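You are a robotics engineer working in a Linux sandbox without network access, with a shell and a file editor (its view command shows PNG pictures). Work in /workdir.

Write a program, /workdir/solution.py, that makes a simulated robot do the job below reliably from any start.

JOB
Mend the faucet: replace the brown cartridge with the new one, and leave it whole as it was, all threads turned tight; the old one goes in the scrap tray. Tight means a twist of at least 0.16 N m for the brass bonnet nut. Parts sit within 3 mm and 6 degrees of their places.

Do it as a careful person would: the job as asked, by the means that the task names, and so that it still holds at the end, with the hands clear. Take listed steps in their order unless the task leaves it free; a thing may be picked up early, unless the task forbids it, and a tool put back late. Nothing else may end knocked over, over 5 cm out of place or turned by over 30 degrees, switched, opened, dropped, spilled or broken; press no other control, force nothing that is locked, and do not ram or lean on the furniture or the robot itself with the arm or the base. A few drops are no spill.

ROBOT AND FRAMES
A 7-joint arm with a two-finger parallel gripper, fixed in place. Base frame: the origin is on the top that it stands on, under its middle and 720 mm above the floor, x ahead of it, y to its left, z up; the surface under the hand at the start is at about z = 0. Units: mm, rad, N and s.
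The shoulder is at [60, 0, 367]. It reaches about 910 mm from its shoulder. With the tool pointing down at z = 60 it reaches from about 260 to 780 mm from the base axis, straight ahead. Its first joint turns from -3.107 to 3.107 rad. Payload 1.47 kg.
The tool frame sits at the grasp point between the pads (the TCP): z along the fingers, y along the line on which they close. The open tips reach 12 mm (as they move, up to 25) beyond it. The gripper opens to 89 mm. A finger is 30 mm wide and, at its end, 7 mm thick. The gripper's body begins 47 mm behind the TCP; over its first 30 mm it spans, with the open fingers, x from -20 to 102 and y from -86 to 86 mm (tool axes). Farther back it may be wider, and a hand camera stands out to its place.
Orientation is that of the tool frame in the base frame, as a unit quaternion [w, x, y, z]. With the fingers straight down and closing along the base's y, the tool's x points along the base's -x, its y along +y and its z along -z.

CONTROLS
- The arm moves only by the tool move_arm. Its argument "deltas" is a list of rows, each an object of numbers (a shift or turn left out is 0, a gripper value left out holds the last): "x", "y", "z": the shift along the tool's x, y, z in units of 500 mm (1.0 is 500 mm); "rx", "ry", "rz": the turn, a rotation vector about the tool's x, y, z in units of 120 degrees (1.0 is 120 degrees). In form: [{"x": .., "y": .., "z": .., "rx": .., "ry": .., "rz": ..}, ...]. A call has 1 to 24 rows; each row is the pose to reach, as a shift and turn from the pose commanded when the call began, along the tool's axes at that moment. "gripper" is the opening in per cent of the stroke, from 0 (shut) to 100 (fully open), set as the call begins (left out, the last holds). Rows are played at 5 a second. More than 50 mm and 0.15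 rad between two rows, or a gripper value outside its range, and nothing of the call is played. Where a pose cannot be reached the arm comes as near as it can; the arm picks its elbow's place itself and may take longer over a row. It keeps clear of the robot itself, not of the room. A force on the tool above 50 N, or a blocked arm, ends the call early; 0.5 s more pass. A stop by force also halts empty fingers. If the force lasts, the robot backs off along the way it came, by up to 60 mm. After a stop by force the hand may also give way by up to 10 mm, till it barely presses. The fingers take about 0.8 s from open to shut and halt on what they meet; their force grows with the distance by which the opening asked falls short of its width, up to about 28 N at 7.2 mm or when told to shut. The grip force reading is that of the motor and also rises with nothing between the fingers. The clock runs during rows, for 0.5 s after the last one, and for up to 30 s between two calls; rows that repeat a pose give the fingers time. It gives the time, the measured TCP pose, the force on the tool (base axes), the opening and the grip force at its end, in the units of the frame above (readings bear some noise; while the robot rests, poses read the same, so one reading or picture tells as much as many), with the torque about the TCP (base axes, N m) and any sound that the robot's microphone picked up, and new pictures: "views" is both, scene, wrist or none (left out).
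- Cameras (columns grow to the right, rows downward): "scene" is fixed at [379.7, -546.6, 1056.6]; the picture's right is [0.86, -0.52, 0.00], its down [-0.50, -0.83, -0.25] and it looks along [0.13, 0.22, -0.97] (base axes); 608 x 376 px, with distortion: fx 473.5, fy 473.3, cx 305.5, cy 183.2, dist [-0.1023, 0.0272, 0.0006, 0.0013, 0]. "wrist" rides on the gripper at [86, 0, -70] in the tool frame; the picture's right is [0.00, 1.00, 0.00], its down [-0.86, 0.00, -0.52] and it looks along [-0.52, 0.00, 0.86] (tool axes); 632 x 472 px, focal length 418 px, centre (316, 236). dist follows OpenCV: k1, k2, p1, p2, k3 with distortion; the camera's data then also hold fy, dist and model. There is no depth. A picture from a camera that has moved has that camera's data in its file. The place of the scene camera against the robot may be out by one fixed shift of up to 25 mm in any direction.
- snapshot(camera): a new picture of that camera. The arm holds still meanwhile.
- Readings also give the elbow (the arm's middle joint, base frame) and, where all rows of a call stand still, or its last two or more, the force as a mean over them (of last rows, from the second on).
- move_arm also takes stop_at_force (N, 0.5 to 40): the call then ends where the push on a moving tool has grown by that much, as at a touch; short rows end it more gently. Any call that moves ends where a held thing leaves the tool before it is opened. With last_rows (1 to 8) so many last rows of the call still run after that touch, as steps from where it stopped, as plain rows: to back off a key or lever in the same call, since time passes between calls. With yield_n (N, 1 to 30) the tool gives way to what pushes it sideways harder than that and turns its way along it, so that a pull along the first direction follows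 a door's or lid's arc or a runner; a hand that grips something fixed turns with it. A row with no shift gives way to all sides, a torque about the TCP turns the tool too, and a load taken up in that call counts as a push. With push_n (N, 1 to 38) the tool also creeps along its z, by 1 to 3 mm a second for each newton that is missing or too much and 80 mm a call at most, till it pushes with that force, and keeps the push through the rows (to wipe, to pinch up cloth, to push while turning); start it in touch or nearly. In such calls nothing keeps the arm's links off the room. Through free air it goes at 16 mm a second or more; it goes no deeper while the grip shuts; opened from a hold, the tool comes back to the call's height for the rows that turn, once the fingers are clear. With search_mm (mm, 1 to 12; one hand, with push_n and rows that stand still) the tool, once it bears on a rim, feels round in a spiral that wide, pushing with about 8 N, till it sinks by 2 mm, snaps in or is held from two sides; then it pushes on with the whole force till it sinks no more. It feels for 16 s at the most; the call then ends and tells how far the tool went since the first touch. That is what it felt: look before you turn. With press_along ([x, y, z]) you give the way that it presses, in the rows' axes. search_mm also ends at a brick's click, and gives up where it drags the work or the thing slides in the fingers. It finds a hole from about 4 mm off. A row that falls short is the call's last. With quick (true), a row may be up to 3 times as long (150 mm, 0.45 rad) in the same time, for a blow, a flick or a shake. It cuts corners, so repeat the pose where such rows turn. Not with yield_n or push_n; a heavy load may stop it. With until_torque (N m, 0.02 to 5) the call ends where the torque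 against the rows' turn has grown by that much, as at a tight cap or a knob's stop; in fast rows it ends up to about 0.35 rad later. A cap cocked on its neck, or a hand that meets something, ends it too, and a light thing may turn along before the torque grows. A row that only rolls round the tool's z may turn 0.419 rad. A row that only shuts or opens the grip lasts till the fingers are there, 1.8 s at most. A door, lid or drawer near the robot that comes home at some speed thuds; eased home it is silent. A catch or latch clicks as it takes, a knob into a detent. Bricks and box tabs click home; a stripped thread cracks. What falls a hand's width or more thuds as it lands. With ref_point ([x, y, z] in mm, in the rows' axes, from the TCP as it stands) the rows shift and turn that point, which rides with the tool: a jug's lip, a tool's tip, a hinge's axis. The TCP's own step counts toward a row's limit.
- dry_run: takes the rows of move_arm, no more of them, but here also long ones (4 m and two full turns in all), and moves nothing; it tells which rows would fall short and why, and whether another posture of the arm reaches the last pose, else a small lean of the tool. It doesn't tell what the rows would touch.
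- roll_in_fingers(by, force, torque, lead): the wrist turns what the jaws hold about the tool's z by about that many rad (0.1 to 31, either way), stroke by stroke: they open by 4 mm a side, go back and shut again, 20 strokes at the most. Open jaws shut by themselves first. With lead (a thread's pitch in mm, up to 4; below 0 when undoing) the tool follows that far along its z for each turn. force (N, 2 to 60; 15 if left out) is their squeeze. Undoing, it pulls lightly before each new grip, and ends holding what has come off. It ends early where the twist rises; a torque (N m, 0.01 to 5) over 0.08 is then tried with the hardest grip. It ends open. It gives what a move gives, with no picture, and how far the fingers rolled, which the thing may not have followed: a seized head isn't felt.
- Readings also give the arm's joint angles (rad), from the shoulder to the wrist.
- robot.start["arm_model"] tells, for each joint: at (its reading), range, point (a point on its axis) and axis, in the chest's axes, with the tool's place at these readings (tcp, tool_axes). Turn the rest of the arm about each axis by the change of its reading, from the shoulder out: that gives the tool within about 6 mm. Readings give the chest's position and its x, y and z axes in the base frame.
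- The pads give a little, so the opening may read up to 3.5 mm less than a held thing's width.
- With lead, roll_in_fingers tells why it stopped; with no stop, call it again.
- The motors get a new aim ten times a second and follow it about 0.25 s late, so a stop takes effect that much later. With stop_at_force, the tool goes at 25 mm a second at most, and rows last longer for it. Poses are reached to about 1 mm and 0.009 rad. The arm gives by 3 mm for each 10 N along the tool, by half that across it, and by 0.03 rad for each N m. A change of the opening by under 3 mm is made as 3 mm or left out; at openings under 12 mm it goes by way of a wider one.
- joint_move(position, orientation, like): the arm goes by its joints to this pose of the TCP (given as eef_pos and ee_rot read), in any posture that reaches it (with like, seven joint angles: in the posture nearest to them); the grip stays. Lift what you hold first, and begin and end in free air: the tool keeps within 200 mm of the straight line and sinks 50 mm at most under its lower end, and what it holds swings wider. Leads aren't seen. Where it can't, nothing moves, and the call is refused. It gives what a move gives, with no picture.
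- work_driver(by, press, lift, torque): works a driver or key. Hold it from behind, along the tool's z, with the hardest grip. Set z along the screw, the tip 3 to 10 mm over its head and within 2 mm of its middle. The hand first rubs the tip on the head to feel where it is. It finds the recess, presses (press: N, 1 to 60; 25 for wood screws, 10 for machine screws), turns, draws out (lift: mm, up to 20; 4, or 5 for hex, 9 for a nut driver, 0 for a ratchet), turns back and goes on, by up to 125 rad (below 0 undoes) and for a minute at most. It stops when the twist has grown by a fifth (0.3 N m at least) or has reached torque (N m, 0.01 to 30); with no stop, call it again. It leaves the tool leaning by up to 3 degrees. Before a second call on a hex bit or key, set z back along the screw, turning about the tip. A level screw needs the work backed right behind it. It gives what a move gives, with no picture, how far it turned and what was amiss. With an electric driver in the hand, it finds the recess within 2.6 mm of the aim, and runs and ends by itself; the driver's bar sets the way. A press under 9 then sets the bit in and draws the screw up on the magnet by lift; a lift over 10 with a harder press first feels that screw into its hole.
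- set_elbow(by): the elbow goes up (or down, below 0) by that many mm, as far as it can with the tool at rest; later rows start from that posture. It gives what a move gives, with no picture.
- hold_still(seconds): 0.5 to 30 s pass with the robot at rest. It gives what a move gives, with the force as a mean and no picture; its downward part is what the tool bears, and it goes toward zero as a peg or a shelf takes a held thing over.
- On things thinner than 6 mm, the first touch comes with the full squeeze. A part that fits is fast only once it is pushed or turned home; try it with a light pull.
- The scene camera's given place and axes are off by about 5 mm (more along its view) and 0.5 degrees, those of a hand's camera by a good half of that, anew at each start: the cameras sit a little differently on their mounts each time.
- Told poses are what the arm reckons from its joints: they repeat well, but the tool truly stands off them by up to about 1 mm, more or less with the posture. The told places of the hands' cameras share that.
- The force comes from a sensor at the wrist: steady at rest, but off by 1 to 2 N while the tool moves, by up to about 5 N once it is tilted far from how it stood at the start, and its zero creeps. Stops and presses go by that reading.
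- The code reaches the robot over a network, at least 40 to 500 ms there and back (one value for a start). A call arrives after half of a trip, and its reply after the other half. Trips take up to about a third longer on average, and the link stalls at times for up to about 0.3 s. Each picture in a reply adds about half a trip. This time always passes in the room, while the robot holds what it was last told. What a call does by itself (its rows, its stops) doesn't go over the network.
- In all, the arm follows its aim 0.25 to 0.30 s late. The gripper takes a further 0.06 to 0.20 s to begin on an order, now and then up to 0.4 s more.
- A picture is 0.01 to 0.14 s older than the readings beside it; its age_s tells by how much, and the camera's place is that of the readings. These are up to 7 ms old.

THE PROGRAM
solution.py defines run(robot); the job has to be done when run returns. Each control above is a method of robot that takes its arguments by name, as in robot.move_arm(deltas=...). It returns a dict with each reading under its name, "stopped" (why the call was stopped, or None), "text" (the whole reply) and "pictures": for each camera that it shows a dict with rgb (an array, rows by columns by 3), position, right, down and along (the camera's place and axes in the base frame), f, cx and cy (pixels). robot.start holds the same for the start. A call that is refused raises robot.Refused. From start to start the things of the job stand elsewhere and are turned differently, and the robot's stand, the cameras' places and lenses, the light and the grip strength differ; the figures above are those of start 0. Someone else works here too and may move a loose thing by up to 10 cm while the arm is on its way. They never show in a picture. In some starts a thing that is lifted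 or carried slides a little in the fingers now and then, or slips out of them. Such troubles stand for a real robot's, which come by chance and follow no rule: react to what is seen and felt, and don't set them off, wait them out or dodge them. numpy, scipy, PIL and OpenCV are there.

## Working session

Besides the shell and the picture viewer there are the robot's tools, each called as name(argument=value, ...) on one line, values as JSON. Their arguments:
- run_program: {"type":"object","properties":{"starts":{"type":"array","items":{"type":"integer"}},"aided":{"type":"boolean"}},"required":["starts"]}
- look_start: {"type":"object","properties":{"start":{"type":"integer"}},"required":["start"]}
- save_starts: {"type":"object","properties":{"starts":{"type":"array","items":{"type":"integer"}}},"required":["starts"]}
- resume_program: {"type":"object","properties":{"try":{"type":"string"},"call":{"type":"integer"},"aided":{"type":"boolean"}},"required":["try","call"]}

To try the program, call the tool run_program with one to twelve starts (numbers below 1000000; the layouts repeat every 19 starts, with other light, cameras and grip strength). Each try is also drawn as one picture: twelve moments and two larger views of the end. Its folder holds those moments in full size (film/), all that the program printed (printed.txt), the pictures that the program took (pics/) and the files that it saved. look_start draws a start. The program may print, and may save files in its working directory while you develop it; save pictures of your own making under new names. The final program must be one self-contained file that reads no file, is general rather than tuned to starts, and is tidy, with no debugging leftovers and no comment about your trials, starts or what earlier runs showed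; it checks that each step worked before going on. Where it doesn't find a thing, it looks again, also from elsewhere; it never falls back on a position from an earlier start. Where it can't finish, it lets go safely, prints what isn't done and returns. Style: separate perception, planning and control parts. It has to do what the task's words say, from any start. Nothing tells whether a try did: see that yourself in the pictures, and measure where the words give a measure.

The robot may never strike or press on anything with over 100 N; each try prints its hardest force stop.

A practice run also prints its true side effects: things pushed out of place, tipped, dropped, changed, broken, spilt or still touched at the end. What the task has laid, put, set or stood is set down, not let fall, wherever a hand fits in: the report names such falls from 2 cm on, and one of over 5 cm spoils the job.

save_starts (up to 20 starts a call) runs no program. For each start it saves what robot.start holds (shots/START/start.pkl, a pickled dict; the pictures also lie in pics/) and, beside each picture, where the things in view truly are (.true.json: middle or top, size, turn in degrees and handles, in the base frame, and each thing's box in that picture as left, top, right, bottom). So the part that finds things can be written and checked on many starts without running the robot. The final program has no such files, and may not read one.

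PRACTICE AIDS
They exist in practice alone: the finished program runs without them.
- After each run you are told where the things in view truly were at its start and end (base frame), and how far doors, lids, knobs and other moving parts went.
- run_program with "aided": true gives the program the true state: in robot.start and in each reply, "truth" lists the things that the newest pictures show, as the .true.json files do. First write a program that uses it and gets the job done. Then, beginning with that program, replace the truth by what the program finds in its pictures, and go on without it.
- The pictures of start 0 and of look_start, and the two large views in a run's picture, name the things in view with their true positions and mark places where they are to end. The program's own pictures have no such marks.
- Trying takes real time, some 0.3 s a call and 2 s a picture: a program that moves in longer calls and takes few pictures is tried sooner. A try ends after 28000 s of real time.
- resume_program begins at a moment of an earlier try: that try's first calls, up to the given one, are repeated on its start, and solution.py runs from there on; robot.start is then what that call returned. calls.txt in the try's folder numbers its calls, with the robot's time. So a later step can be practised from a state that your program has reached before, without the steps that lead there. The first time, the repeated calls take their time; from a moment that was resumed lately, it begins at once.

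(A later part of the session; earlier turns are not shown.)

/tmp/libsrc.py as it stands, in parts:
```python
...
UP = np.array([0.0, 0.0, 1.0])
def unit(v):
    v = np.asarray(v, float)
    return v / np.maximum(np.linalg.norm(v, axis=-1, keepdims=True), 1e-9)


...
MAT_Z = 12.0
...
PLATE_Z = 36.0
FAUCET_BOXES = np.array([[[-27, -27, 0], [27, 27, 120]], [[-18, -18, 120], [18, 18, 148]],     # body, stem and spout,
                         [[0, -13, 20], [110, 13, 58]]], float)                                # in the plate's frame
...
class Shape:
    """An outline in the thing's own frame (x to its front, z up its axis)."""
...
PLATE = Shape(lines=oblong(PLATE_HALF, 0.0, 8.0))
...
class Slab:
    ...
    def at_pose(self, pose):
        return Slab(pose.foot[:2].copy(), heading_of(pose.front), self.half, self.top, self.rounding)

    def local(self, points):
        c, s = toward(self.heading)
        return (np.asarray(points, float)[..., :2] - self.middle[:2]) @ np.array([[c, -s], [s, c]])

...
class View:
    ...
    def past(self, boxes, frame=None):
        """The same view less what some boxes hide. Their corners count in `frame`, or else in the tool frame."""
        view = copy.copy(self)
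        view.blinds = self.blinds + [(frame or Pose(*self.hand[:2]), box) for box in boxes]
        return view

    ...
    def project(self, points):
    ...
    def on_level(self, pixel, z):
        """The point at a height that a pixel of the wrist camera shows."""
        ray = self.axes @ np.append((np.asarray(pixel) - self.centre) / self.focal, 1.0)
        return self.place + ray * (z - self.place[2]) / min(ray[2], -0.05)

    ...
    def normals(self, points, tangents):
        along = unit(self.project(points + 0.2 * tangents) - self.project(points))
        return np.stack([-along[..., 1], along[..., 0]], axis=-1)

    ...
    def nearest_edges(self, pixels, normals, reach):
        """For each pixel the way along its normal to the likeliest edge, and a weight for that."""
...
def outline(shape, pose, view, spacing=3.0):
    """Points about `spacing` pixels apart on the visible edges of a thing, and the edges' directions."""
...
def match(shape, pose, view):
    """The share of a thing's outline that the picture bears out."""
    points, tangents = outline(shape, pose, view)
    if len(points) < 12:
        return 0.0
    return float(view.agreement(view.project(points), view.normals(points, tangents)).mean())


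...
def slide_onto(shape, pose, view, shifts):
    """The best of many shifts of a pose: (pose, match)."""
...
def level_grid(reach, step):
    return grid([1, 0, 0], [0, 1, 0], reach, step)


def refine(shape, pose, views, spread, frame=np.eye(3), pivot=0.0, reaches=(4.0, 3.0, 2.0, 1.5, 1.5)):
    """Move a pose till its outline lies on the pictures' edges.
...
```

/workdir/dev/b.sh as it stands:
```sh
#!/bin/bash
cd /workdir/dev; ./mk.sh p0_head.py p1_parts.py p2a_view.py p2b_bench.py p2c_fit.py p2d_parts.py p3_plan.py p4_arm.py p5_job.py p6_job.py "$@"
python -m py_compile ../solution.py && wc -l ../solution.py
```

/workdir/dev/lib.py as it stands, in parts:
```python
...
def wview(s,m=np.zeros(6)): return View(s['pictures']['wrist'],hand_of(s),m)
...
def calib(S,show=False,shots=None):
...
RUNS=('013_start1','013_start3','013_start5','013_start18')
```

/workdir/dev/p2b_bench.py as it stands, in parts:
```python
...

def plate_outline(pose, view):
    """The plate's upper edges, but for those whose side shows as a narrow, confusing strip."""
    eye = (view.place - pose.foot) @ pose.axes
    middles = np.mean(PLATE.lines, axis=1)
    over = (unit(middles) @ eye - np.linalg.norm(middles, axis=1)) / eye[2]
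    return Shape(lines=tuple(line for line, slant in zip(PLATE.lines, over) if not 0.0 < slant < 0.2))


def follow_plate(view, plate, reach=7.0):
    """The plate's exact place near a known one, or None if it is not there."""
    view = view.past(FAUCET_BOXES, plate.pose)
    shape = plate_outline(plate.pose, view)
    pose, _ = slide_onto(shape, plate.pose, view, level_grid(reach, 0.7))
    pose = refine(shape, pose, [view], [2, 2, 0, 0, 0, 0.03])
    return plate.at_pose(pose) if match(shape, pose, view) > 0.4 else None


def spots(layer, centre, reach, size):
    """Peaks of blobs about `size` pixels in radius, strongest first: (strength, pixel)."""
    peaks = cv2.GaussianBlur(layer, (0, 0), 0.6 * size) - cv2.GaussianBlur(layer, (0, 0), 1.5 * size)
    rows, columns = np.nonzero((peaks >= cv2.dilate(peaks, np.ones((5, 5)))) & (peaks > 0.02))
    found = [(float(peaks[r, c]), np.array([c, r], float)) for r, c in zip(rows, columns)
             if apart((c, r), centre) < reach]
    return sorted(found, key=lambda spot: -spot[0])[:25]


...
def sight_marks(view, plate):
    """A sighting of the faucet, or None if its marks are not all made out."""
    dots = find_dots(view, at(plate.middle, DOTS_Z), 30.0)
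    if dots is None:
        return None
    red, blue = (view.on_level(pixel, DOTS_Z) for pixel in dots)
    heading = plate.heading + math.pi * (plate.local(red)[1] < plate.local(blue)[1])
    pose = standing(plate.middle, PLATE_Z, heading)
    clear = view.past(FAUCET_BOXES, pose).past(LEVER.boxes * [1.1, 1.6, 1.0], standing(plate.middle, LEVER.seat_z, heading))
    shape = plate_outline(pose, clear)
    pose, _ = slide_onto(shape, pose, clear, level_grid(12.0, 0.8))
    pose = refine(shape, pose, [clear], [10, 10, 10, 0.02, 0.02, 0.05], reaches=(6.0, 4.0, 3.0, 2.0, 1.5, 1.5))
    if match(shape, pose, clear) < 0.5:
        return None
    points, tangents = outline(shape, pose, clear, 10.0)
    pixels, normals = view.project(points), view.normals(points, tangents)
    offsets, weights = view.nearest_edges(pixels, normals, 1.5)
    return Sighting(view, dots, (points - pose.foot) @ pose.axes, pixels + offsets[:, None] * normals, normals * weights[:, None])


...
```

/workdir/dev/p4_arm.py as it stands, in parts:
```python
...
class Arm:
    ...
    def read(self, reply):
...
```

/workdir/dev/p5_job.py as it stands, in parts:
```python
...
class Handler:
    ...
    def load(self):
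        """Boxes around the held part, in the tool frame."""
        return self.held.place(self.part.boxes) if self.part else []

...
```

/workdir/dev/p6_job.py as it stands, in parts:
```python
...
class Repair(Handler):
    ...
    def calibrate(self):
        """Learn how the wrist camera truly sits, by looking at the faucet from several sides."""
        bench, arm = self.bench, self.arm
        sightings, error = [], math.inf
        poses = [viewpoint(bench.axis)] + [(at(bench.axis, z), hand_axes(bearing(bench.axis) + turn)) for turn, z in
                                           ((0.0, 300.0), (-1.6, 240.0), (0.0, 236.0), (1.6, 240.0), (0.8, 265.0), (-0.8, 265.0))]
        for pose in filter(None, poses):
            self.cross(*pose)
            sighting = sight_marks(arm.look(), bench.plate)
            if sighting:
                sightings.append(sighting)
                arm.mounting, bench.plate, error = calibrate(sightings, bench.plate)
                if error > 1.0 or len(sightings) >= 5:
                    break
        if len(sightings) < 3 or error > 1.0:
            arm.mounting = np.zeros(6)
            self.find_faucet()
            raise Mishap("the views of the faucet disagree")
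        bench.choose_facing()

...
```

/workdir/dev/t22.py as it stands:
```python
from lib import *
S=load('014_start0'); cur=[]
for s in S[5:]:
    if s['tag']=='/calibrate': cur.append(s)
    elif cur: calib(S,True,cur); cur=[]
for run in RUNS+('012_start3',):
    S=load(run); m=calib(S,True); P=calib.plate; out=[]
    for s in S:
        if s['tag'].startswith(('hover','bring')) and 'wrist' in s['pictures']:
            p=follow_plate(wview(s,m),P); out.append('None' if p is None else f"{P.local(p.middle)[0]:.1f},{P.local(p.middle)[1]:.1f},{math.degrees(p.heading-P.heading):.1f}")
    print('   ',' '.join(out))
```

View /tmp/a.png

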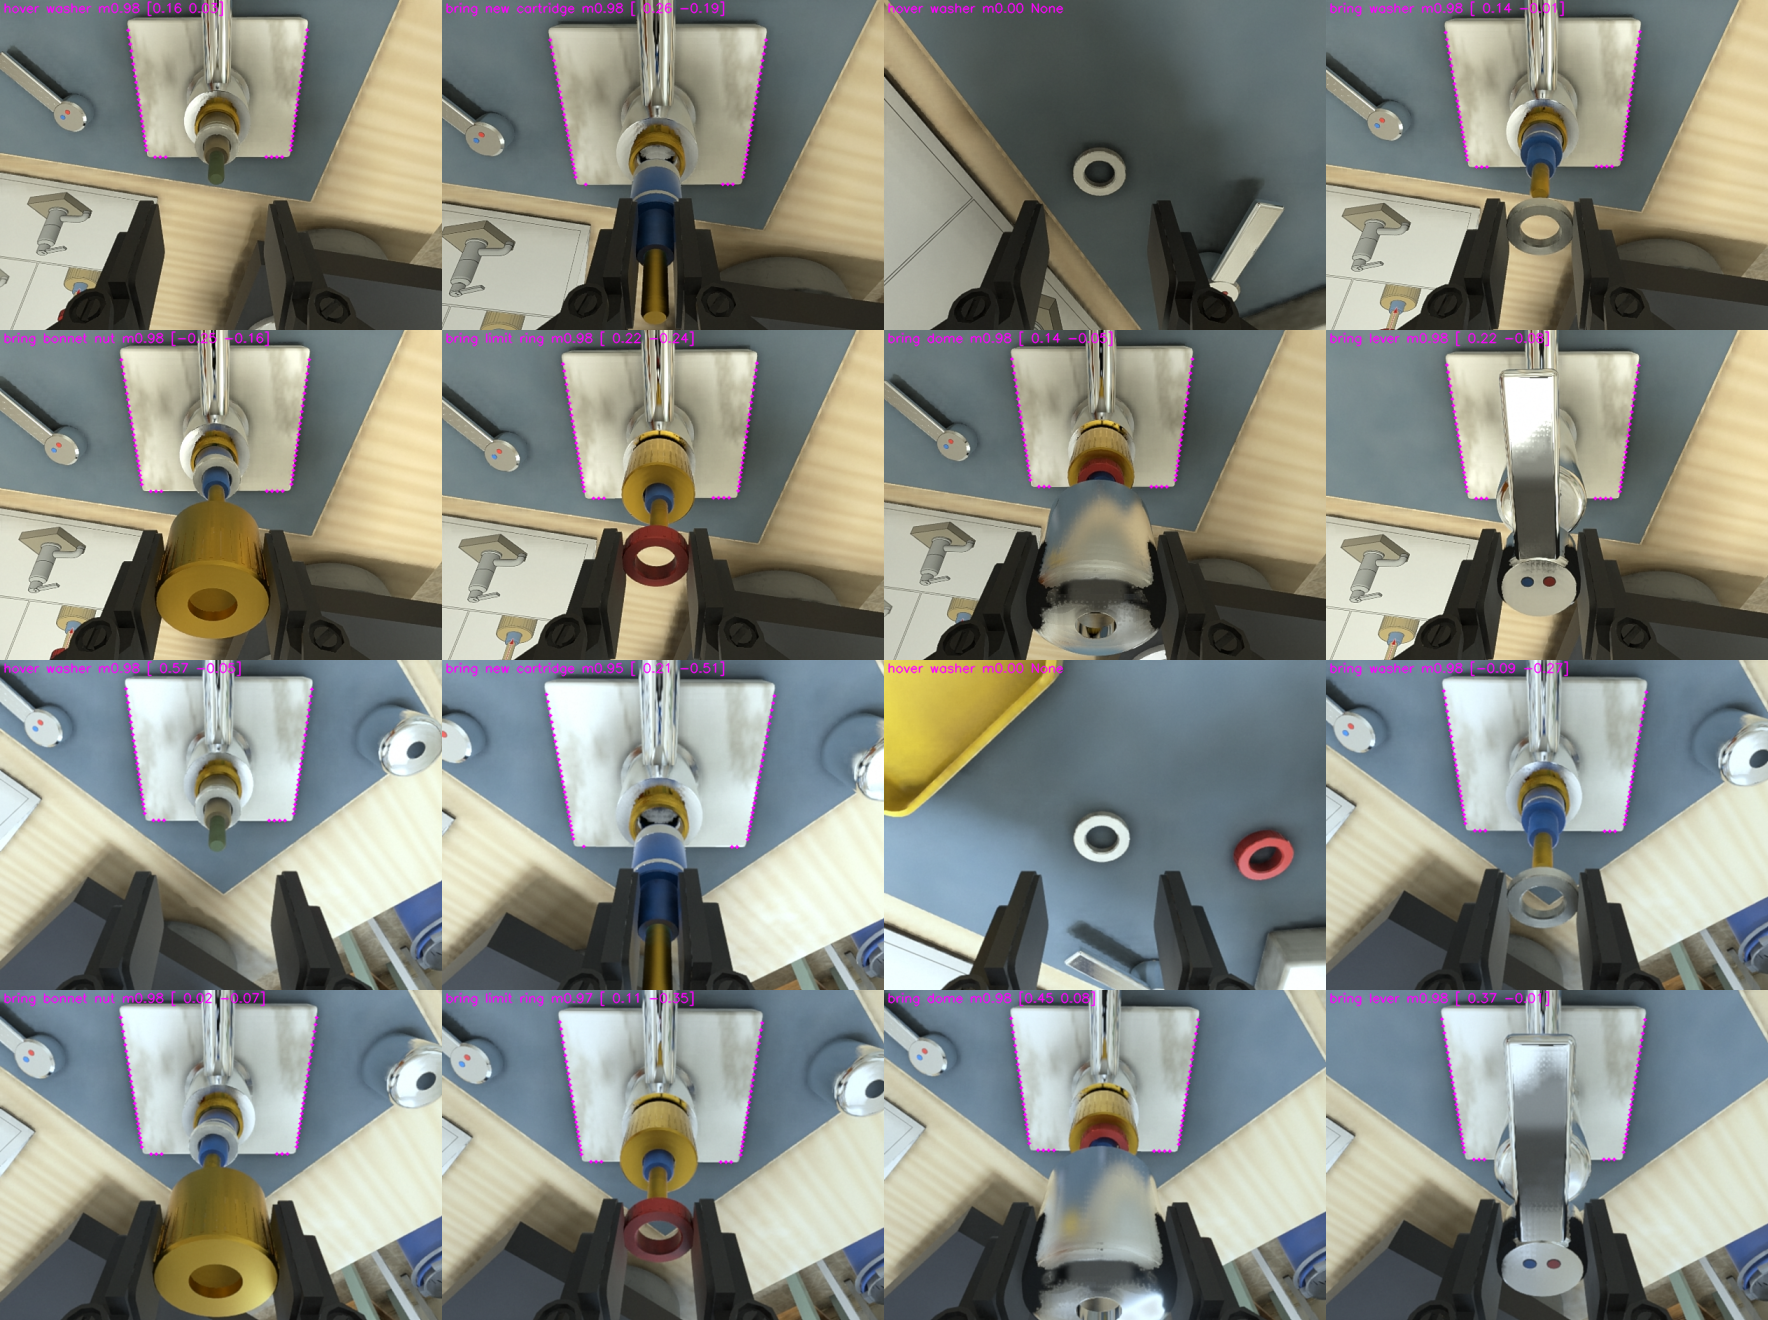

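```bash
cd /workdir/dev && cat > ed.py <<'EOF'
def sub(f,a,b,c=1):
    s=open(f).read(); assert s.count(a)>=1,(f,a); open(f,'w').write(s.replace(a,b,c))
def between(f,a,b,new):
    s=open(f).read(); i=s.index(a); j=s.index(b,i) if b else len(s); open(f,'w').write(s[:i]+new+s[j:])
EOF
python - <<'EOF'
from ed import *
between('p2b_bench.py','def plate_outline','def spots','''def plate_outline(pose, view):
    """The plate's upper edges; where its side shows as a narrow strip, the lower edge, which is the clearer one."""
    eye = (view.place - pose.foot) @ pose.axes
    middles = np.mean(PLATE.lines, axis=1)
    over = (unit(middles) @ eye - np.linalg.norm(middles, axis=1)) / eye[2]
    return Shape(lines=tuple(np.array(line) - (0.0 < slant < 0.2) * (PLATE_Z - MAT_Z - 2.0) * UP
                             for line, slant in zip(PLATE.lines, over)))


def plate_match(shape, pose, view):
    """The match of the plate's long or of its short edges, whichever is worse."""
    return min(match(Shape(lines=shape.lines[first::2]), pose, view) for first in (0, 1))


def follow_plate(view, plate, reach=7.0):
    """The plate's exact place near a known one, or None if it is not there."""
    view = view.past(FAUCET_BOXES, plate.pose)
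    shape = plate_outline(plate.pose, view)
    pose, _ = slide_onto(shape, plate.pose, view, level_grid(reach, 0.7))
    pose = refine(shape, pose, [view], [2, 2, 0, 0, 0, 0.03])
    return plate.at_pose(pose) if plate_match(shape, pose, view) > 0.55 else None


''')
sub('p2b_bench.py','if match(shape, pose, clear) < 0.5:','if plate_match(shape, pose, clear) < 0.5:')
sub('p6_job.py','error > 1.0 or len','error > 2.5 or len'); sub('p6_job.py','or error > 1.0:','or error > 2.5:')
EOF
python t22.py; cat > t24.py <<'EOF'
from lib import *
for run in RUNS:
    S=load(run); m=calib(S); P=calib.plate; out=[]
    for s in S:
        if s['tag'] in('hover lever','hover dome','hover old cartridge') and 'wrist' in s['pictures']:
            v=wview(s,m).past(FAUCET_BOXES,P.pose); sh=plate_outline(P.pose,v)
            if match(sh,P.pose,v)<.3: continue
            o=[]
            for l in sh.lines:
                pts,t=outline(Shape(lines=(l,)),P.pose,v); 
                if not len(pts): o.append('-'); continue
                px,n=v.project(pts),v.normals(pts,t); off,w=v.nearest_edges(px,n,3.)
                q=np.array([v.on_level(p,pts[0,2]) for p in px+off[:,None]*n]); d=np.abs(P.local(q)).mean(0)
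                o.append(f"{(d[0]-65 if abs(l[0][0]-l[1][0])<1 else d[1]-75):.2f}(z{l[0][2]:.0f},w{w.mean():.1f})")
            print(run,s['tag'],o)
EOF
python t24.py
```

```text
0.07 0.12 0.12 0.14 0.22 [ 1.62 -2.24 -2.87] [-0.1  -0.01  0.16] [-0.42  0.61] 90.56
0.09 0.18 0.24 0.33 [ 1.96 -2.2  -3.61] [-0.16 -0.1   0.37] [-0.68  0.68] 90.31
0.11 0.13 0.14 0.21 0.31 [ 2.14 -2.39 -3.35] [-0.18 -0.15  0.34] [-0.59  0.68] 90.33
0.06 0.13 0.18 0.39 [ 1.38 -2.32 -3.19] [-0.09  0.06  0.21] [-0.58  0.35] 90.46
0.07 0.11 0.13 0.38 [ 1.48 -2.33 -3.55] [-0.07  0.03  0.25] [-0.7   0.12] 90.43
0.08 0.11 0.14 0.29 [ 1.56 -2.1  -3.42] [-0.08  0.    0.24] [-0.68  0.45] 90.44
0.10 0.11 0.16 0.15 1.03 [ 3.49 -1.38 -1.33] [-0.09 -0.03  0.14] [-0.63 -0.6 ] 101.91
    -0.3,-0.0,-0.1 -0.5,-0.1,-0.0 -0.3,0.3,-0.1 -0.7,0.2,-0.0 -0.4,0.0,0.0 -0.5,0.1,0.1 None -0.6,-0.2,0.0 None -0.6,-0.0,-0.0 None -0.9,-0.2,0.0 None -0.4,-0.3,0.1 0.4,-5.3,-0.0 -0.4,-0.1,0.1 None -0.4,-0.1,0.1
0.10 0.11 0.16 0.19 0.46 [1.35 0.65 3.1 ] [ 0.07 -0.01 -0.13] [-0.06 -0.18] 53.78
    -0.0,-0.1,-0.0 -0.3,0.0,0.0 -0.1,-0.2,0.0 -0.1,0.1,0.0 0.1,0.0,0.0 -0.3,0.1,0.0 None 2.9,1.2,0.3 1.7,1.1,0.3 None 1.0,0.7,0.3 None 1.4,0.8,0.3 None 2.8,-0.2,1.3 2.4,4.5,1.2 2.8,-0.3,1.3 -4.4,4.3,1.3 2.7,-0.2,1.3
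0.08 0.14 0.13 0.21 0.57 [-0.2  -0.32 -1.38] [ 0.26  0.12 -0.31] [ 0.5  -1.13] 19.10
    0.1,-0.1,0.1 -0.1,0.0,0.1 0.2,0.1,0.1 -0.2,0.2,0.1 -0.1,0.1,0.1 0.1,0.3,0.1 None None 0.3,0.5,0.1 None 0.1,0.1,0.1 None -0.2,0.4,-0.1 None -0.1,0.1,0.2 None 0.2,0.4,0.2 None 0.0,0.1,0.1
0.09 0.11 0.15 0.46 0.94 [ 1.39 -4.42  7.84] [-0.23  0.18 -0.19] [0.35 0.4 ] -134.07
    1.5,-0.1,-0.1 -0.6,0.1,0.1 -0.6,-0.2,0.1 -0.7,0.0,0.1 -0.5,-0.0,0.1 -0.8,-0.1,0.1 None None -0.7,-0.5,0.1 None -1.1,-0.3,0.1 None -0.9,-0.1,0.1 0.5,-6.2,-0.2 -0.8,-0.4,-0.1 0.1,-0.6,-0.4 -0.6,0.1,-0.0 None -0.5,-0.0,-0.1
0.09 0.21 0.19 0.46 0.55 0.77 0.66 [1.38 0.75 3.64] [ 0.09  0.01 -0.15] [-0.24 -0.13] 53.74
    0.0,0.0,0.1 0.3,0.0,0.1 0.2,-0.1,0.1 0.2,0.0,0.1 None 1.5,0.7,0.8
013_start1 hover lever ['0.39(z-22,w0.8)', '0.03(z0,w1.0)', '0.15(z0,w1.0)', '-0.03(z0,w1.0)']
013_start1 hover dome ['0.48(z-22,w0.8)', '0.17(z0,w1.0)', '-0.03(z0,w1.0)', '-0.11(z0,w1.0)']
013_start1 hover old cartridge ['0.53(z-22,w0.8)', '-0.06(z0,w1.0)', '-0.07(z0,w1.0)', '0.15(z0,w1.0)']
013_start1 hover dome ['-0.42(z0,w0.8)', '-0.10(z0,w0.8)', '-', '-']
013_start1 hover lever ['-', '-0.19(z0,w1.0)', '0.39(z0,w1.0)', '-']
013_start3 hover lever ['-0.03(z-22,w0.9)', '0.13(z0,w1.0)', '0.24(z0,w1.0)', '-0.14(z0,w1.0)']
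013_start3 hover dome ['0.30(z-22,w0.8)', '0.00(z0,w1.0)', '0.13(z0,w1.0)', '0.15(z0,w1.0)']
013_start3 hover old cartridge ['0.26(z-22,w0.8)', '-0.03(z0,w1.0)', '0.29(z0,w1.0)', '0.17(z0,w1.0)']
013_start3 hover dome ['-', '-', '-0.50(z0,w0.1)', '0.56(z0,w0.6)']
013_start5 hover lever ['-0.05(z-22,w0.8)', '-0.12(z0,w1.0)', '0.08(z0,w1.0)', '-0.24(z0,w1.0)']
013_start5 hover dome ['0.25(z-22,w0.8)', '-0.19(z0,w1.0)', '-0.18(z0,w1.0)', '-0.13(z0,w1.0)']
013_start5 hover old cartridge ['-0.06(z-22,w0.8)', '-0.40(z0,w1.0)', '0.01(z0,w1.0)', '0.16(z0,w1.0)']
013_start5 hover dome ['-', '-', '-', '0.21(z-22,w1.0)']
013_start5 hover lever ['-', '-0.35(z0,w0.9)', '-', '-']
013_start18 hover lever ['0.36(z-22,w0.8)', '0.22(z0,w1.0)', '0.18(z0,w1.0)', '0.18(z0,w1.0)']
013_start18 hover dome ['0.45(z-22,w0.8)', '0.01(z0,w1.0)', '0.02(z0,w1.0)', '0.31(z0,w1.0)']
013_start18 hover old cartridge ['0.71(z-22,w0.8)', '0.32(z0,w1.0)', '0.06(z0,w1.0)', '0.15(z0,w1.0)']
013_start18 hover dome ['-0.32(z-22,w1.0)', '-', '1.43(z0,w1.0)', '-0.65(z0,w0.9)']
013_start18 hover lever ['-', '-0.79(z0,w0.8)', '-', '-']
```

```bash
cd /workdir/dev && python - <<'EOF'
from ed import *
between('p2b_bench.py','def plate_outline','def spots','''def fit_plate(view, pose, reach, spread):
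    """The plate near a pose: (pose, shape of its sharp edges), or None if it is not there.

    Where a side shows as a narrow strip, its lower edge helps to find the plate but is too soft to measure by.
    """
    eye = (view.place - pose.foot) @ pose.axes
    middles = np.mean(PLATE.lines, axis=1)
    slants = (unit(middles) @ eye - np.linalg.norm(middles, axis=1)) / eye[2]
    lines = tuple(np.array(line) - 21.0 * UP * (0.0 < slant < 0.2) for line, slant in zip(PLATE.lines, slants))
    sharp = Shape(lines=tuple(line for line in lines if line[0, 2] == 0.0))
    pose, _ = slide_onto(Shape(lines=lines), pose, view, level_grid(reach, 0.7))
    pose = refine(sharp, pose, [view], spread, reaches=(4.0, 3.0, 2.0, 1.5, 1.5, 1.5))
    return (pose, sharp) if min(match(Shape(lines=lines[first::2]), pose, view) for first in (0, 1)) > 0.5 else None


def follow_plate(view, plate):
    """The plate's exact place near a known one, or None."""
    found = fit_plate(view.past(FAUCET_BOXES, plate.pose), plate.pose, 7.0, [2, 2, 0, 0, 0, 0.03])
    return found and plate.at_pose(found[0])


''')
between('p2b_bench.py','    shape = plate_outline(pose, clear)','    points, tangents = outline(shape, pose, clear','''    found = fit_plate(clear, pose, 12.0, [10, 10, 10, 0.02, 0.02, 0.05])
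    if found is None:
        return None
    pose, shape = found
''')
EOF
python t22.py
```

```text
0.07 0.12 0.12 0.14 0.22 [ 1.62 -2.23 -2.89] [-0.1  -0.    0.15] [-0.41  0.59] 90.57
0.09 0.18 0.25 0.33 [ 1.96 -2.2  -3.61] [-0.16 -0.1   0.37] [-0.68  0.67] 90.31
0.11 0.13 0.14 0.21 0.31 [ 2.14 -2.39 -3.36] [-0.18 -0.15  0.34] [-0.59  0.67] 90.33
0.06 0.13 0.13 0.39 [ 1.36 -2.3  -3.2 ] [-0.08  0.06  0.21] [-0.54  0.31] 90.49
0.07 0.11 0.13 0.38 [ 1.48 -2.33 -3.55] [-0.07  0.03  0.25] [-0.7   0.12] 90.43
0.08 0.11 0.14 0.29 [ 1.56 -2.1  -3.42] [-0.08  0.    0.24] [-0.68  0.45] 90.44
0.10 0.11 0.13 0.14 0.53 [ 3.42 -0.76 -0.64] [ 0.04 -0.01  0.15] [-0.6  -0.85] 101.83
    0.3,-0.0,-0.0 0.1,-0.1,0.0 0.2,0.4,0.0 -0.2,0.3,0.0 0.2,0.0,0.1 0.1,0.1,0.1 None 0.2,-0.2,0.1 None 0.1,-0.0,0.0 None -0.3,-0.2,0.0 None 0.2,-0.2,0.1 0.4,-5.3,0.0 0.1,-0.1,0.2 None 0.2,-0.1,0.2
0.10 0.11 0.16 0.19 0.47 [1.33 0.7  3.22] [ 0.07 -0.01 -0.13] [-0.1  -0.22] 53.79
    0.3,-0.1,-0.0 0.2,0.0,-0.0 0.2,-0.2,0.0 0.4,0.1,0.0 0.6,0.0,0.0 0.3,0.1,0.0 None 2.8,1.2,0.3 2.2,1.1,0.3 None 1.4,0.7,0.3 None 1.8,0.8,0.3 None 3.5,-0.2,1.3 2.5,4.5,1.2 3.3,-0.3,1.3 2.6,4.6,1.3 3.3,-0.2,1.3
0.08 0.10 0.13 0.20 0.57 [-0.21 -0.27 -1.24] [ 0.26  0.12 -0.31] [ 0.49 -1.12] 19.09
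    0.1,-0.1,0.1 -0.1,0.0,0.1 0.2,0.1,0.1 -0.1,0.2,0.1 -0.1,0.1,0.1 0.1,0.3,0.1 None None 0.2,0.5,0.1 None 0.0,0.1,0.1 None -0.4,0.4,-0.1 None 0.1,0.1,0.2 None 0.4,0.4,0.2 None 0.2,0.1,0.1
0.09 0.12 0.12 0.30 0.70 [ 1.36 -3.38  9.38] [-0.03  0.19 -0.16] [0.5  0.52] -134.06
    0.4,-0.0,0.0 0.2,0.2,0.0 0.5,-0.2,-0.1 0.3,0.0,0.1 0.6,-0.1,0.0 0.3,-0.1,0.0 None None 0.2,-0.5,0.0 None -0.1,-0.3,-0.0 None 0.0,-0.1,0.0 0.2,-6.3,-0.2 0.1,-0.4,-0.1 0.6,-0.0,-0.3 0.5,0.1,-0.1 None 0.4,-0.0,-0.1
0.08 0.08 0.10 0.46 0.55 0.76 0.65 [1.39 0.72 3.67] [ 0.08  0.01 -0.15] [-0.22 -0.15] 53.75
    0.3,0.0,0.1 0.7,0.1,0.0 0.5,-0.1,0.1 0.4,0.1,0.1 None 1.7,0.7,0.8
```

```bash
cd /workdir/dev && ./b.sh w.py
```

```text
1799 ../solution.py
```

run_program(starts=[0], aided=true)

```text
start 0: the program ran to its end; ended at 638 s after 274 calls; force stops 0; side effects: none; picture: runs/015_start0/film.png
truly, at the start (base frame, mm): faucet body middle [355.0, -315.0, 62.0], turned 0.0 degrees; new cartridge middle [752.0, -188.0, 52.0], turned 130.0 degrees; chrome faucet lever middle [355.0, -318.0, 169.0], turned 0.0 degrees; chrome dome cover middle [355.0, -288.0, 127.0], turned 0.0 degrees; scrap tray top [598.0, -380.0, 16.0], turned -83.0 degrees
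truly, at the end (base frame, mm): faucet body middle [355.0, -316.0, 62.0], turned 0.0 degrees; new cartridge middle [355.0, -288.0, 135.0], turned 45.0 degrees; chrome faucet lever middle [216.0, -313.0, 24.0], turned 26.0 degrees; chrome dome cover middle [355.0, -288.0, 127.0], turned 0.0 degrees; brown cartridge middle [610.0, -375.0, 56.0], turned 52.0 degrees; scrap tray top [598.0, -380.0, 16.0], turned -83.0 degrees; faucet parts board middle [442.0, -305.0, 6.0], turned -1.0 degrees; leaflet middle [457.0, -33.0, 133.0], turned 2.0 degrees; scrap tray middle [598.0, -380.0, 25.0], turned -83.0 degrees
lever: it did not stay as it was put
new cartridge: the arm did not get there
lever: it is out of reach
lever: it is out of reach
lever: it is out of reach
lever: it is out of reach
lever: it is out of reach
lever: it is out of reach
Stopped (no try worked). Not done: fit the lever; see that the old cartridge is still in the tray.
```

```bash
cd /workdir/dev; cat > lg.sh <<'EOF'
#!/bin/bash
# lg.sh run from to : compact log
awk -v a=${2:-0} -v b=${3:-9999} '/^[0-9]/{n=$1} n>=a&&n<=b' /workdir/runs/$1/log.txt | sed -E "s/; the commanded pose now lies on the row's line, as far along as the tool got//; s/the force on the tool changed by as much as was asked/touch/; s/\{'stop_at_force': ([0-9.]+)\}/sf\1/; s/ +/ /g; s/\[ /[/g; s/\.0([],])/\1/g; s/up\[-?0\. -?0\. 57.3\]//g; s/ t0( |$)/ /g" | cut -c1-${4:-300}
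EOF
chmod +x lg.sh; ./lg.sh 015_start0 18 125 | grep -v "^ truth"
```

```text
18 /calibrate snapshot shot 9
 > calibrate = ([1.82 -2.3 -3.04 -0. -0. 0. ], Slab([354.57 -287.44] h90.45), 0.22) [0.0s]
19 lever/lay_aside.take_off.visit.cross.go move19 {'gripper': 58.56} t36.4 p[354.5, -287.5, 235.9] F[-0.1, 0.1, 0.2] w52.0 q7 0.703 
20 lever/lay_aside.take_off.visit snapshot shot 10
 > follow_plate(Slab([354.57 -287.44] h90.45)) = Slab([354.73 -287.32] h90.63) [0.1s]
 > find_on_axis(lever, Pose([354.73 -287.32 160. ] h90.6 ), 0.00, 3.00) = (Pose([354.38 -287.59 160.01] h92.7 up[-0.07 -2.58 57.24]), 0.44) [0.1s]
21 lever/lay_aside.take_off.close_on move11 sf5.0 t39.5 p[354.3, -287.1, 187.7] F[-0.2, -0.1, 0] w52.0 q7 0.859 
22 lever/lay_aside.take_off.close_on move1 {'gripper': 0.0} t40.9 p[354.3, -287, 187.7] F[0, -0.2, 0.3] w31.9 q7 0.859 
23 lever/lay_aside.take_off.draw_out move3 t42.1 p[354, -286.8, 188] F[0.1, -0.6, -4.5] w31.9 q7 0.857 
24 lever/lay_aside.take_off.draw_out move3 t43.3 p[355.2, -287.6, 191.7] F[-1.3, 0.9, -0.6] w31.9 q7 0.848 
25 lever/lay_aside.take_off.draw_out.rise move2 t44.3 p[355, -287.7, 214.1] F[-0.1, 0, -0.9] w31.9 q7 0.768 
26 lever/lay_aside.take_off.draw_out snapshot shot 11
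 > follow_in_hand(lever, Pose([354.68 -287.72 186.58] h92.6 up[-0.2 -2.68 57.24])) = (Pose([354.55 -287.3 186.69] h92.6 up[-0.18 -4.9 57.09]), 0.47) [0.1s]
 > choose_spot = ([202.11 -285.35 39.68], [-1.11 0.05]) [0.0s]
27 lever/lay_aside.park.cross.go move10 t47.2 p[202.3, -285.5, 132.5] F[-0.2, 0.1, -0.7] w31.9 q7 -0.103 
28 lever/lay_aside.park snapshot shot 12
 > follow_in_hand(lever, Pose([202.53 -286.59 104.71] h118.6 up[-0.15 -0.18 57.3 ])) = (Pose([202.26 -286.28 104.77] h118.6 up[0.77 -2.03 57.25]), 0.50) [0.1s]
 > choose_spot = ([202.11 -285.35 39.68], [-1.11 0.05]) [0.0s]
29 lever/lay_aside.park.cross.go move2 t48.4 p[202.5, -285.5, 132.6] F[0, 0.1, -0.6] w31.9 q7 -0.101 
30 lever/lay_aside.park.set_down.go move2 t49.4 p[202.5, -285.5, 132.6] F[-0.1, 0.1, -0.5] w31.9 q7 -0.101 
31 lever/lay_aside.park.set_down move18 sf3.0 t53.6 p[202.5, -285.2, 47.9] F[-0.2, 0.1, -0.7] w31.9 q7 0.602 
32 lever/lay_aside.park.set_down move7 sf3.0 t55.3 p[202.1, -285.1, 39.6] F[-0.3, 0.1, -0.4] w31.9 q7 0.635 ["stopped in row 5: touch"]
33 lever/lay_aside.park.set_down.release move3 {'gripper': 58.56} t56.9 p[202.1, -285.1, 39.6] F[-0.3, 0.2, 0.1] w52.4 q7 0.635 
34 lever/lay_aside.park.set_down.rise move6 t58.7 p[201.8, -285.6, 128] F[-0.3, -0.1, 0] w52.4 q7 -0.126 
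35 lever/lay_aside.park.set_down snapshot shot 13
 > find_resting(lever, Pose([202.97 -286.81 11.95] h118.5 )) = None [0.1s]
!!! MISHAP ('it did not stay as it was put',)
36 lever/recover move6 t60.8 p[201.8, -285.6, 127.9] F[-0.2, 0, 0.1] w52.4 q7 -0.124 
37 lever/recover move3 {'gripper': 72.52} t62.4 p[201.8, -285.6, 127.9] F[-0.1, 0, 0.1] w64.3 q7 -0.124 
38 lever/recover.rise move2 t63.4 p[201.8, -285.6, 127.9] F[0, 0, 0] w64.3 q7 -0.124 
39 lever/recover.locate.overviews.cross.go move15 t67.0 p[221.8, -254.4, 337.6] F[-0.1, 0.1, 0.3] w64.3 q7 0.756 
40 lever/recover.locate.overviews snapshot shot 14
 > search(lever) = None [3.0s]
41 lever/recover.locate.visit.cross.go move7 t72.1 p[354.8, -287.4, 236.3] F[-0.2, 0.1, 0] w64.3 q7 0.363 
42 lever/recover.locate.visit snapshot shot 15
 > follow_plate(Slab([354.73 -287.32] h90.63)) = Slab([354.17 -287.29] h90.45) [0.1s]
 > find_on_axis(lever, Pose([354.73 -287.32 160. ] h90.6 ), 45.00, 4.00) = (Pose([357.95 -292.36 162.68] h90.4 up[0.03 0.52 57.3 ]), 0.10) [0.9s]
43 lever/recover.locate.overviews.cross.go move11 t76.0 p[260.1, -332.9, 337] F[-0.1, -0.1, 0.2] w64.3 q7 -0.559 
44 lever/recover.locate.overviews snapshot shot 16
 > search(lever) = None [2.6s]
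45 lever/recover.locate.overviews.cross.go move7 t80.7 p[287.4, -172.5, 337.5] F[0, 0.1, 0.3] w64.3 q7 0.63 
46 lever/recover.locate.overviews snapshot shot 17
 > search(lever) = Pose([203.49 -284.78 12. ] h-63.1 ) [4.2s]
47 dome/lay_aside.take_off.visit.cross.go move6 {'gripper': 78.83} t86.8 p[354.2, -287.2, 236.5] F[-0.3, 0.2, 0.3] w70.3 q7 0.225 
48 dome/lay_aside.take_off.visit snapshot shot 18
 > follow_plate(Slab([354.17 -287.29] h90.45)) = Slab([354.52 -287.3 ] h90.59) [0.1s]
 > find_on_axis(dome, Pose([354.52 -287.3 99. ] h90.6 ), 0.00, 3.00) = (Pose([354.19 -286.7 99. ] h90.6 ), 0.54) [0.1s]
49 dome/lay_aside.take_off.close_on.go move2 t88.1 p[354.2, -287.4, 236.4] F[-0.2, 0, 0.1] w70.3 q7 0.218 
50 dome/lay_aside.take_off.close_on move19 sf5.0 t92.5 p[354.7, -287.8, 145.4] F[-0.3, 0.1, 0.1] w70.3 q7 0.119 
51 dome/lay_aside.take_off.close_on move1 {'gripper': 0.0} t94.2 p[354.6, -287.7, 145.8] F[0.4, -0.5, 0.5] w49.9 q7 0.119 
52 dome/lay_aside.take_off.draw_out move3 t95.4 p[354.3, -287.3, 148.6] F[-0.1, 0, -0.3] w49.9 q7 0.119 ['heard: pop']
53 dome/lay_aside.take_off.draw_out.rise move3 t96.6 p[354.4, -287.4, 176.8] F[-0.1, 0.1, -0.3] w49.9 q7 0.162 
54 dome/lay_aside.take_off.draw_out snapshot shot 19
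 > follow_in_hand(dome, Pose([354.76 -286.56 130.19] h-89.3 up[-0.55 0.12 57.3 ])) = (Pose([354.67 -285.75 129.71] h-89.3 up[-0.53 -1.32 57.28]), 0.44) [0.1s]
 > choose_spot = ([518.6 -228.88 58.84], [-0.46 0. ]) [0.0s]
55 dome/lay_aside.park.cross.go move15 t100.7 p[518.8, -229.3, 152.1] F[-0.2, 0.2, 0] w49.9 q7 -0.531 
56 dome/lay_aside.park snapshot shot 20
 > follow_in_hand(dome, Pose([517.79 -228.79 105.53] h-26.7 up[-0.47 -0.12 57.3 ])) = (Pose([516.16 -228.1 105.91] h-26.7 up[2.36 -1.55 57.23]), 0.43) [0.1s]
 > choose_spot = ([517.94 -228.42 58.46], [-0.46 0.06]) [0.0s]
57 dome/lay_aside.park.cross.go move4 t102.3 p[517.8, -228.4, 152.3] F[-0.2, 0, -0.1] w49.9 q7 -0.555 
58 dome/lay_aside.park.set_down.go move2 t103.3 p[517.9, -228.4, 152.4] F[-0.2, 0, -0.2] w49.9 q7 -0.555 
59 dome/lay_aside.park.set_down move18 sf3.0 t107.5 p[518.5, -228, 66] F[-0.1, 0, 0] w49.9 q7 -0.668 
60 dome/lay_aside.park.set_down move7 sf3.0 t109.1 p[519, -228.1, 59.7] F[-0.2, 0.1, 0] w49.9 q7 -0.677 ["stopped in row 5: touch"]
61 dome/lay_aside.park.set_down.release move3 {'gripper': 78.83} t110.7 p[519, -228.1, 59.7] F[-0.2, 0.2, 0.2] w70.0 q7 -0.677 
62 dome/lay_aside.park.set_down.rise move4 t112.1 p[518, -228, 124.6] F[-0.2, 0, 0] w70.0 q7 -0.597 
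63 dome/lay_aside.park.set_down snapshot shot 21
 > find_resting(dome, Pose([519.31 -228.52 12.74] h-26.6 up[-0.04 0.1 57.3 ])) = Pose([521.02 -229.53 12.74] h-26.6 up[-0.04 0.1 57.3 ]) [0.1s]
64 limit ring/lay_aside.take_off.visit.cross.go move13 {'gripper': 49.55} t115.5 p[355, -287.6, 235.9] F[0.1, 0.3, 0.2] w43.9 q7 0.234 
65 limit ring/lay_aside.take_off.visit snapshot shot 22
 > follow_plate(Slab([354.52 -287.3 ] h90.59)) = Slab([354.51 -287.05] h90.57) [0.0s]
 > find_on_axis(limit ring, Pose([354.51 -287.05 140. ] h90.6 ), 0.00, 3.00) = (Pose([354.16 -287.57 140. ] h90.6 ), 0.73) [0.0s]
66 limit ring/lay_aside.take_off.close_on.go move2 t116.8 p[354.3, -288, 235.8] F[0.1, 0.2, 0.1] w43.9 q7 0.232 
67 limit ring/lay_aside.take_off.close_on move15 sf5.0 t120.4 p[354.5, -288.3, 166.1] F[0, 0.1, 0] w43.9 q7 0.161 
68 limit ring/lay_aside.take_off.close_on move1 {'gripper': 0.0} t121.6 p[354.6, -288.3, 166.1] F[-0.1, 0.1, 0.3] w28.1 q7 0.161 
69 limit ring/lay_aside.take_off.draw_out move3 t122.8 p[354.3, -288, 168.4] F[-0.1, 0, -0.1] w28.1 q7 0.164 
70 limit ring/lay_aside.take_off.draw_out.rise move4 t124.2 p[354.6, -288, 216.5] F[0, 0.2, -0.1] w28.1 q7 0.222 
71 limit ring/lay_aside.take_off.draw_out snapshot shot 23
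 > follow_in_hand(limit ring, Pose([354.2 -286.37 190.37] h-89.3 up[-0.19 0.06 57.3 ])) = (Pose([354.09 -286.12 189.3 ] h-89.3 up[-0.17 -1.74 57.27]), 0.73) [0.1s]
 > choose_spot = ([472.75 -409.01 38.12], [-0.78 -0. ]) [0.0s]
72 limit ring/lay_aside.park.cross.go move10 t127.2 p[473.4, -409, 130.6] F[0, 0.1, -0.1] w28.1 q7 -0.609 
73 limit ring/lay_aside.park snapshot shot 24
 > follow_in_hand(limit ring, Pose([472.34 -407.86 104.25] h-44.6 up[-0.34 0.04 57.3 ])) = (Pose([472.14 -407.83 103.24] h-44.6 up[0.48 -0.77 57.29]), 0.75) [0.1s]
 > choose_spot = ([472.75 -409.01 38.12], [-0.78 -0. ]) [0.0s]
74 limit ring/lay_aside.park.cross.go move2 t128.3 p[472.7, -408.8, 131.4] F[0, 0.2, 0] w28.1 q7 -0.609 
75 limit ring/lay_aside.park.set_down.go move2 t129.4 p[472.7, -408.8, 131.3] F[-0.1, 0, 0] w28.1 q7 -0.611 
76 limit ring/lay_aside.park.set_down move18 sf3.0 t133.6 p[472.8, -409.1, 46.5] F[-0.1, 0.1, 0.3] w28.1 q7 -0.677 
77 limit ring/lay_aside.park.set_down move7 sf3.0 t135.3 p[472.7, -408.9, 37.8] F[-0.1, 0, 0.5] w28.1 q7 -0.681 ["stopped in row 6: touch"]
78 limit ring/lay_aside.park.set_down.release move3 {'gripper': 49.55} t137.0 p[472.7, -408.9, 37.7] F[-0.1, 0.1, 0.1] w43.9 q7 -0.681 
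79 limit ring/lay_aside.park.set_down.rise move6 t138.8 p[471.9, -408.6, 128.5] F[-0.3, 0, 0] w43.9 q7 -0.658 
80 limit ring/lay_aside.park.set_down snapshot shot 25
 > find_resting(limit ring, Pose([472.21 -408.43 11.81] h-44.6 )) = Pose([472.01 -408.24 11.81] h-44.6 ) [0.1s]
81 bonnet nut/lay_aside.take_off.visit.cross.go move11 {'gripper': 67.57} t141.8 p[354.6, -286.7, 236.2] F[0, 0.3, 0] w60.0 q7 -0.03 
82 bonnet nut/lay_aside.take_off.visit snapshot shot 26
 > follow_plate(Slab([354.51 -287.05] h90.57)) = Slab([354.38 -287.18] h90.53) [0.0s]
 > find_on_axis(bonnet nut, Pose([354.38 -287.18 103. ] h90.5 ), 0.00, 3.00) = (Pose([354.14 -287.6 103. ] h90.5 ), 0.74) [0.0s]
83 bonnet nut/lay_aside.take_off.close_on.go move2 t143.1 p[354.2, -287.9, 236.3] F[0.2, 0.1, 0.1] w60.0 q7 -0.031 
84 bonnet nut/lay_aside.take_off.close_on move21 sf5.0 t147.9 p[354.3, -287.3, 140.1] F[-0.2, 0.2, 0.1] w60.0 q7 -0.087 
85 bonnet nut/lay_aside.take_off.close_on move1 {'gripper': 0.0} t149.6 p[354.5, -287.4, 140] F[-0.2, 0.2, 0.3] w42.0 q7 -0.087 
86 bonnet nut/lay_aside.take_off.unscrew roll0 {'by': -30, 'force': 30, 'lead': -1.5} t224.9 p[354.6, -288.1, 144] F[0.1, 0.1, 0.2] w63.1 q7 -2.765 ['fingers rolled: -15.725', 'strokes: 7']
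87 bonnet nut/lay_aside.take_off.unscrew roll0 {'by': -30, 'force': 30, 'lead': -1.5} t257.8 p[353.6, -286.9, 149.9] F[0.2, 0.1, -0.6] w42.0 q7 -2.712 ['fingers rolled: -6.283', 'strokes: 3', 'stopped: it has come off its thread and is still held']
88 bonnet nut/lay_aside.take_off.draw_out move3 t259.0 p[353.7, -286.6, 153.1] F[-0.1, 0.1, -0.7] w42.0 q7 -2.7 
89 bonnet nut/lay_aside.take_off.draw_out.rise move4 t260.4 p[354, -286.3, 212.8] F[0.1, 0.2, -0.6] w42.0 q7 -2.51 
90 bonnet nut/lay_aside.take_off.draw_out snapshot shot 27
 > follow_in_hand(bonnet nut, Pose([353.49 -286.88 176. ] h91.4 up[-0.01 -0.2 57.3 ])) = (Pose([353.71 -287.76 176.18] h91.4 up[-0.06 2.23 57.26]), 0.83) [0.1s]
 > choose_spot = ([172.15 -406.87 49.01], [-1.3 -0.02]) [0.0s]
91 bonnet nut/lay_aside.park.cross.go move22 t265.8 p[181.3, -400.9, 228.3] F[0.1, 0.1, -0.8] w42.0 q7 -0.654 
92 bonnet nut/lay_aside.park.cross.go move5 t267.4 p[172.4, -406.6, 142.8] F[0, 0.3, -0.6] w42.0 q7 -0.836 
93 bonnet nut/lay_aside.park snapshot shot 28
 > follow_in_hand(bonnet nut, Pose([172.21 -405.76 105.81] h-74.7 up[-0.3 -0.1 57.3])) = (Pose([171.78 -404.95 106. ] h-74.7 up[0.35 -2.46 57.25]), 0.82) [0.1s]
 > choose_spot = ([172.15 -406.87 49.01], [-1.3 -0.02]) [0.0s]
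94 bonnet nut/lay_aside.park.cross.go move2 t268.7 p[172.9, -407, 142] F[0, 0.1, -0.6] w42.0 q7 -0.859 
95 bonnet nut/lay_aside.park.set_down.go move2 t269.7 p[171.5, -406.3, 141.7] F[0, 0.2, -0.7] w42.0 q7 -0.862 
96 bonnet nut/lay_aside.park.set_down move18 sf3.0 t273.9 p[174.1, -406.6, 58.1] F[0, 0.2, -0.5] w42.0 q7 -0.897 ['the upper arm leant on something, up to 39 N', 'hardest press of base, trunk or arm so far: 39 N']
97 bonnet nut/lay_aside.park.set_down move7 sf3.0 t275.7 p[178.2, -407.2, 50.4] F[0, 0.2, -0.5] w42.0 q7 -0.89 ['the upper arm leant on something, up to 57 N', 'hardest press of base, trunk or arm so far: 57 N', "stopped in row 6: touch"]
98 bonnet nut/lay_aside.park.set_down.release move3 {'gripper': 67.57} t277.3 p[178.5, -407.4, 50.6] F[-0.1, 0.1, 0.2] w60.4 q7 -0.888 ['the upper arm leant on something, up to 48 N', 'hardest press of base, trunk or arm so far: 57 N']
99 bonnet nut/lay_aside.park.set_down.rise move5 t278.9 p[176.4, -406.8, 125.7] F[-0.1, 0.2, 0.1] w60.4 q7 -0.895 ['the upper arm leant on something, up to 46 N', 'hardest press of base, trunk or arm so far: 57 N']
100 bonnet nut/lay_aside.park.set_down snapshot shot 29
 > find_resting(bonnet nut, Pose([178.82 -407.15 12.8 ] h-74.7 )) = Pose([178.47 -406.34 12.8 ] h-74.7 ) [0.1s]
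101 washer/lay_aside.take_off.visit.cross.go move10 {'gripper': 49.55} t281.7 p[353.8, -287.1, 233] F[-0.1, 0.1, 0.2] w44.4 q7 -0.138 ['hardest press of base, trunk or arm so far: 57 N']
102 washer/lay_aside.take_off.visit snapshot shot 30
 > follow_plate(Slab([354.38 -287.18] h90.53)) = Slab([354.07 -287.09] h90.54) [0.1s]
 > find_on_axis(washer, Pose([353.84 -287.52 131. ] h90.5 ), 0.00, 3.00) = (Pose([353.21 -287.69 131. ] h90.5 ), 0.45) [0.0s]
103 washer/lay_aside.take_off.close_on.go move2 t283.0 p[353.1, -287.7, 232.7] F[0, 0.1, 0.1] w44.4 q7 -0.138 ['hardest press of base, trunk or arm so far: 57 N']
104 washer/lay_aside.take_off.close_on move16 sf5.0 t286.8 p[352.9, -287.8, 156.9] F[0.1, 0.2, 0.2] w44.4 q7 -0.127 ['hardest press of base, trunk or arm so far: 57 N']
105 washer/lay_aside.take_off.close_on move1 {'gripper': 0.0} t288.0 p[352.8, -287.8, 156.7] F[0.3, 0, 0.3] w28.8 q7 -0.127 ['hardest press of base, trunk or arm so far: 57 N']
106 washer/lay_aside.take_off.draw_out move3 t289.3 p[353, -287.8, 159] F[-0.1, 0.2, 0.2] w28.8 q7 -0.127 ['hardest press of base, trunk or arm so far: 57 N']
107 washer/lay_aside.take_off.draw_out.rise move4 t290.7 p[352.7, -287.7, 215.7] F[0, 0.2, 0.3] w28.8 q7 -0.14 ['hardest press of base, trunk or arm so far: 57 N']
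108 washer/lay_aside.take_off.draw_out snapshot shot 31
 > follow_in_hand(washer, Pose([352.48 -287.04 190.22] h-89.7 up[-0.25 -0.08 57.3 ])) = (Pose([352.37 -286.95 189.3 ] h-89.7 up[-0.24 -1.19 57.29]), 0.53) [0.1s]
 > choose_spot = ([127.67 -331.71 37.74], [-1.37 0. ]) [0.0s]
109 washer/lay_aside.park.cross.go move10 t293.6 p[127, -331.6, 130.4] F[0, 0.1, 0.3] w28.8 q7 -0.953 ['hardest press of base, trunk or arm so far: 57 N']
110 washer/lay_aside.park snapshot shot 32
 > follow_in_hand(washer, Pose([126.5 -330.94 104.83] h-78.6 up[-0.14 0.29 57.3 ])) = (Pose([126.33 -330.84 103.9 ] h-78.6 up[0.16 -1.2 57.28]), 0.54) [0.1s]
 > choose_spot = ([127.67 -331.71 37.74], [-1.37 0. ]) [0.0s]
111 washer/lay_aside.park.cross.go move2 t294.8 p[127.2, -331.8, 130.5] F[0, 0.2, 0.2] w28.8 q7 -0.953 ['hardest press of base, trunk or arm so far: 57 N']
112 washer/lay_aside.park.set_down.go move2 t295.8 p[127.2, -331.7, 130.5] F[0, 0.1, 0.4] w28.8 q7 -0.953 ['hardest press of base, trunk or arm so far: 57 N']
113 washer/lay_aside.park.set_down move18 sf3.0 t300.0 p[127.6, -331.9, 45.5] F[0, 0.1, 0.2] w28.8 q7 -0.955 ['hardest press of base, trunk or arm so far: 57 N']
114 washer/lay_aside.park.set_down move7 sf3.0 t301.8 p[127.7, -332.4, 37.5] F[0.1, 0.4, 0.9] w28.8 q7 -0.955 ['hardest press of base, trunk or arm so far: 57 N', "stopped in row 6: touch"]
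115 washer/lay_aside.park.set_down.release move3 {'gripper': 49.55} t303.4 p[127.6, -332.4, 37.5] F[-0.2, 0.2, 0.3] w43.6 q7 -0.955 ['hardest press of base, trunk or arm so far: 57 N']
116 washer/lay_aside.park.set_down.rise move6 t305.2 p[127.7, -331.9, 128.8] F[0.2, 0.3, 0.1] w43.9 q7 -0.951 ['hardest press of base, trunk or arm so far: 57 N']
117 washer/lay_aside.park.set_down snapshot shot 33
 > find_resting(washer, Pose([127.76 -332.41 11.85] h-78.6 )) = Pose([127.45 -332.06 11.85] h-78.6 ) [0.1s]
118 old cartridge/scrap.take_off.visit.cross.go move11 {'gripper': 49.55} t308.2 p[354.7, -287.1, 235.9] F[-0.2, 0.3, 0.3] w43.9 q7 -0.138 ['hardest press of base, trunk or arm so far: 57 N']
119 old cartridge/scrap.take_off.visit snapshot shot 34
 > follow_plate(Slab([354.07 -287.09] h90.54)) = Slab([354.36 -287.39] h90.56) [0.1s]
 > find_on_axis(old cartridge, Pose([354.13 -287.81 95.4 ] h90.6 ), 0.00, 3.00) = (Pose([353.46 -287.2 95.4 ] h90.6 ), 0.57) [0.1s]
120 old cartridge/scrap.take_off.close_on.go move2 t309.4 p[354.3, -287.3, 236] F[-0.1, 0.2, 0.2] w43.9 q7 -0.14 ['hardest press of base, trunk or arm so far: 57 N']
121 old cartridge/scrap.take_off.close_on move20 sf5.0 t314.1 p[353.6, -287.2, 140.3] F[0.1, 0.2, 0.4] w43.6 q7 -0.12 ['hardest press of base, trunk or arm so far: 57 N']
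122 old cartridge/scrap.take_off.close_on move1 {'gripper': 0.0} t315.3 p[353.9, -287.2, 140.5] F[0.5, 0.3, 0.8] w24.8 q7 -0.12 ['hardest press of base, trunk or arm so far: 57 N']
123 old cartridge/scrap.take_off.draw_out move3 t316.5 p[353.9, -287.2, 140.9] F[0.4, 0, -6.8] w24.8 q7 -0.12 ['hardest press of base, trunk or arm so far: 57 N']
124 old cartridge/scrap.take_off.draw_out move3 t317.7 p[353.8, -287.1, 143.3] F[0, 0.3, -6.7] w24.8 q7 -0.122 ['hardest press of base, trunk or arm so far: 57 N']
125 old cartridge/scrap.take_off.draw_out move3 t318.9 p[353.7, -287.1, 145.7] F[0, 0.1, -6.7] w24.8 q7 -0.122 ['hardest press of base, trunk or arm so far: 57 N']
```

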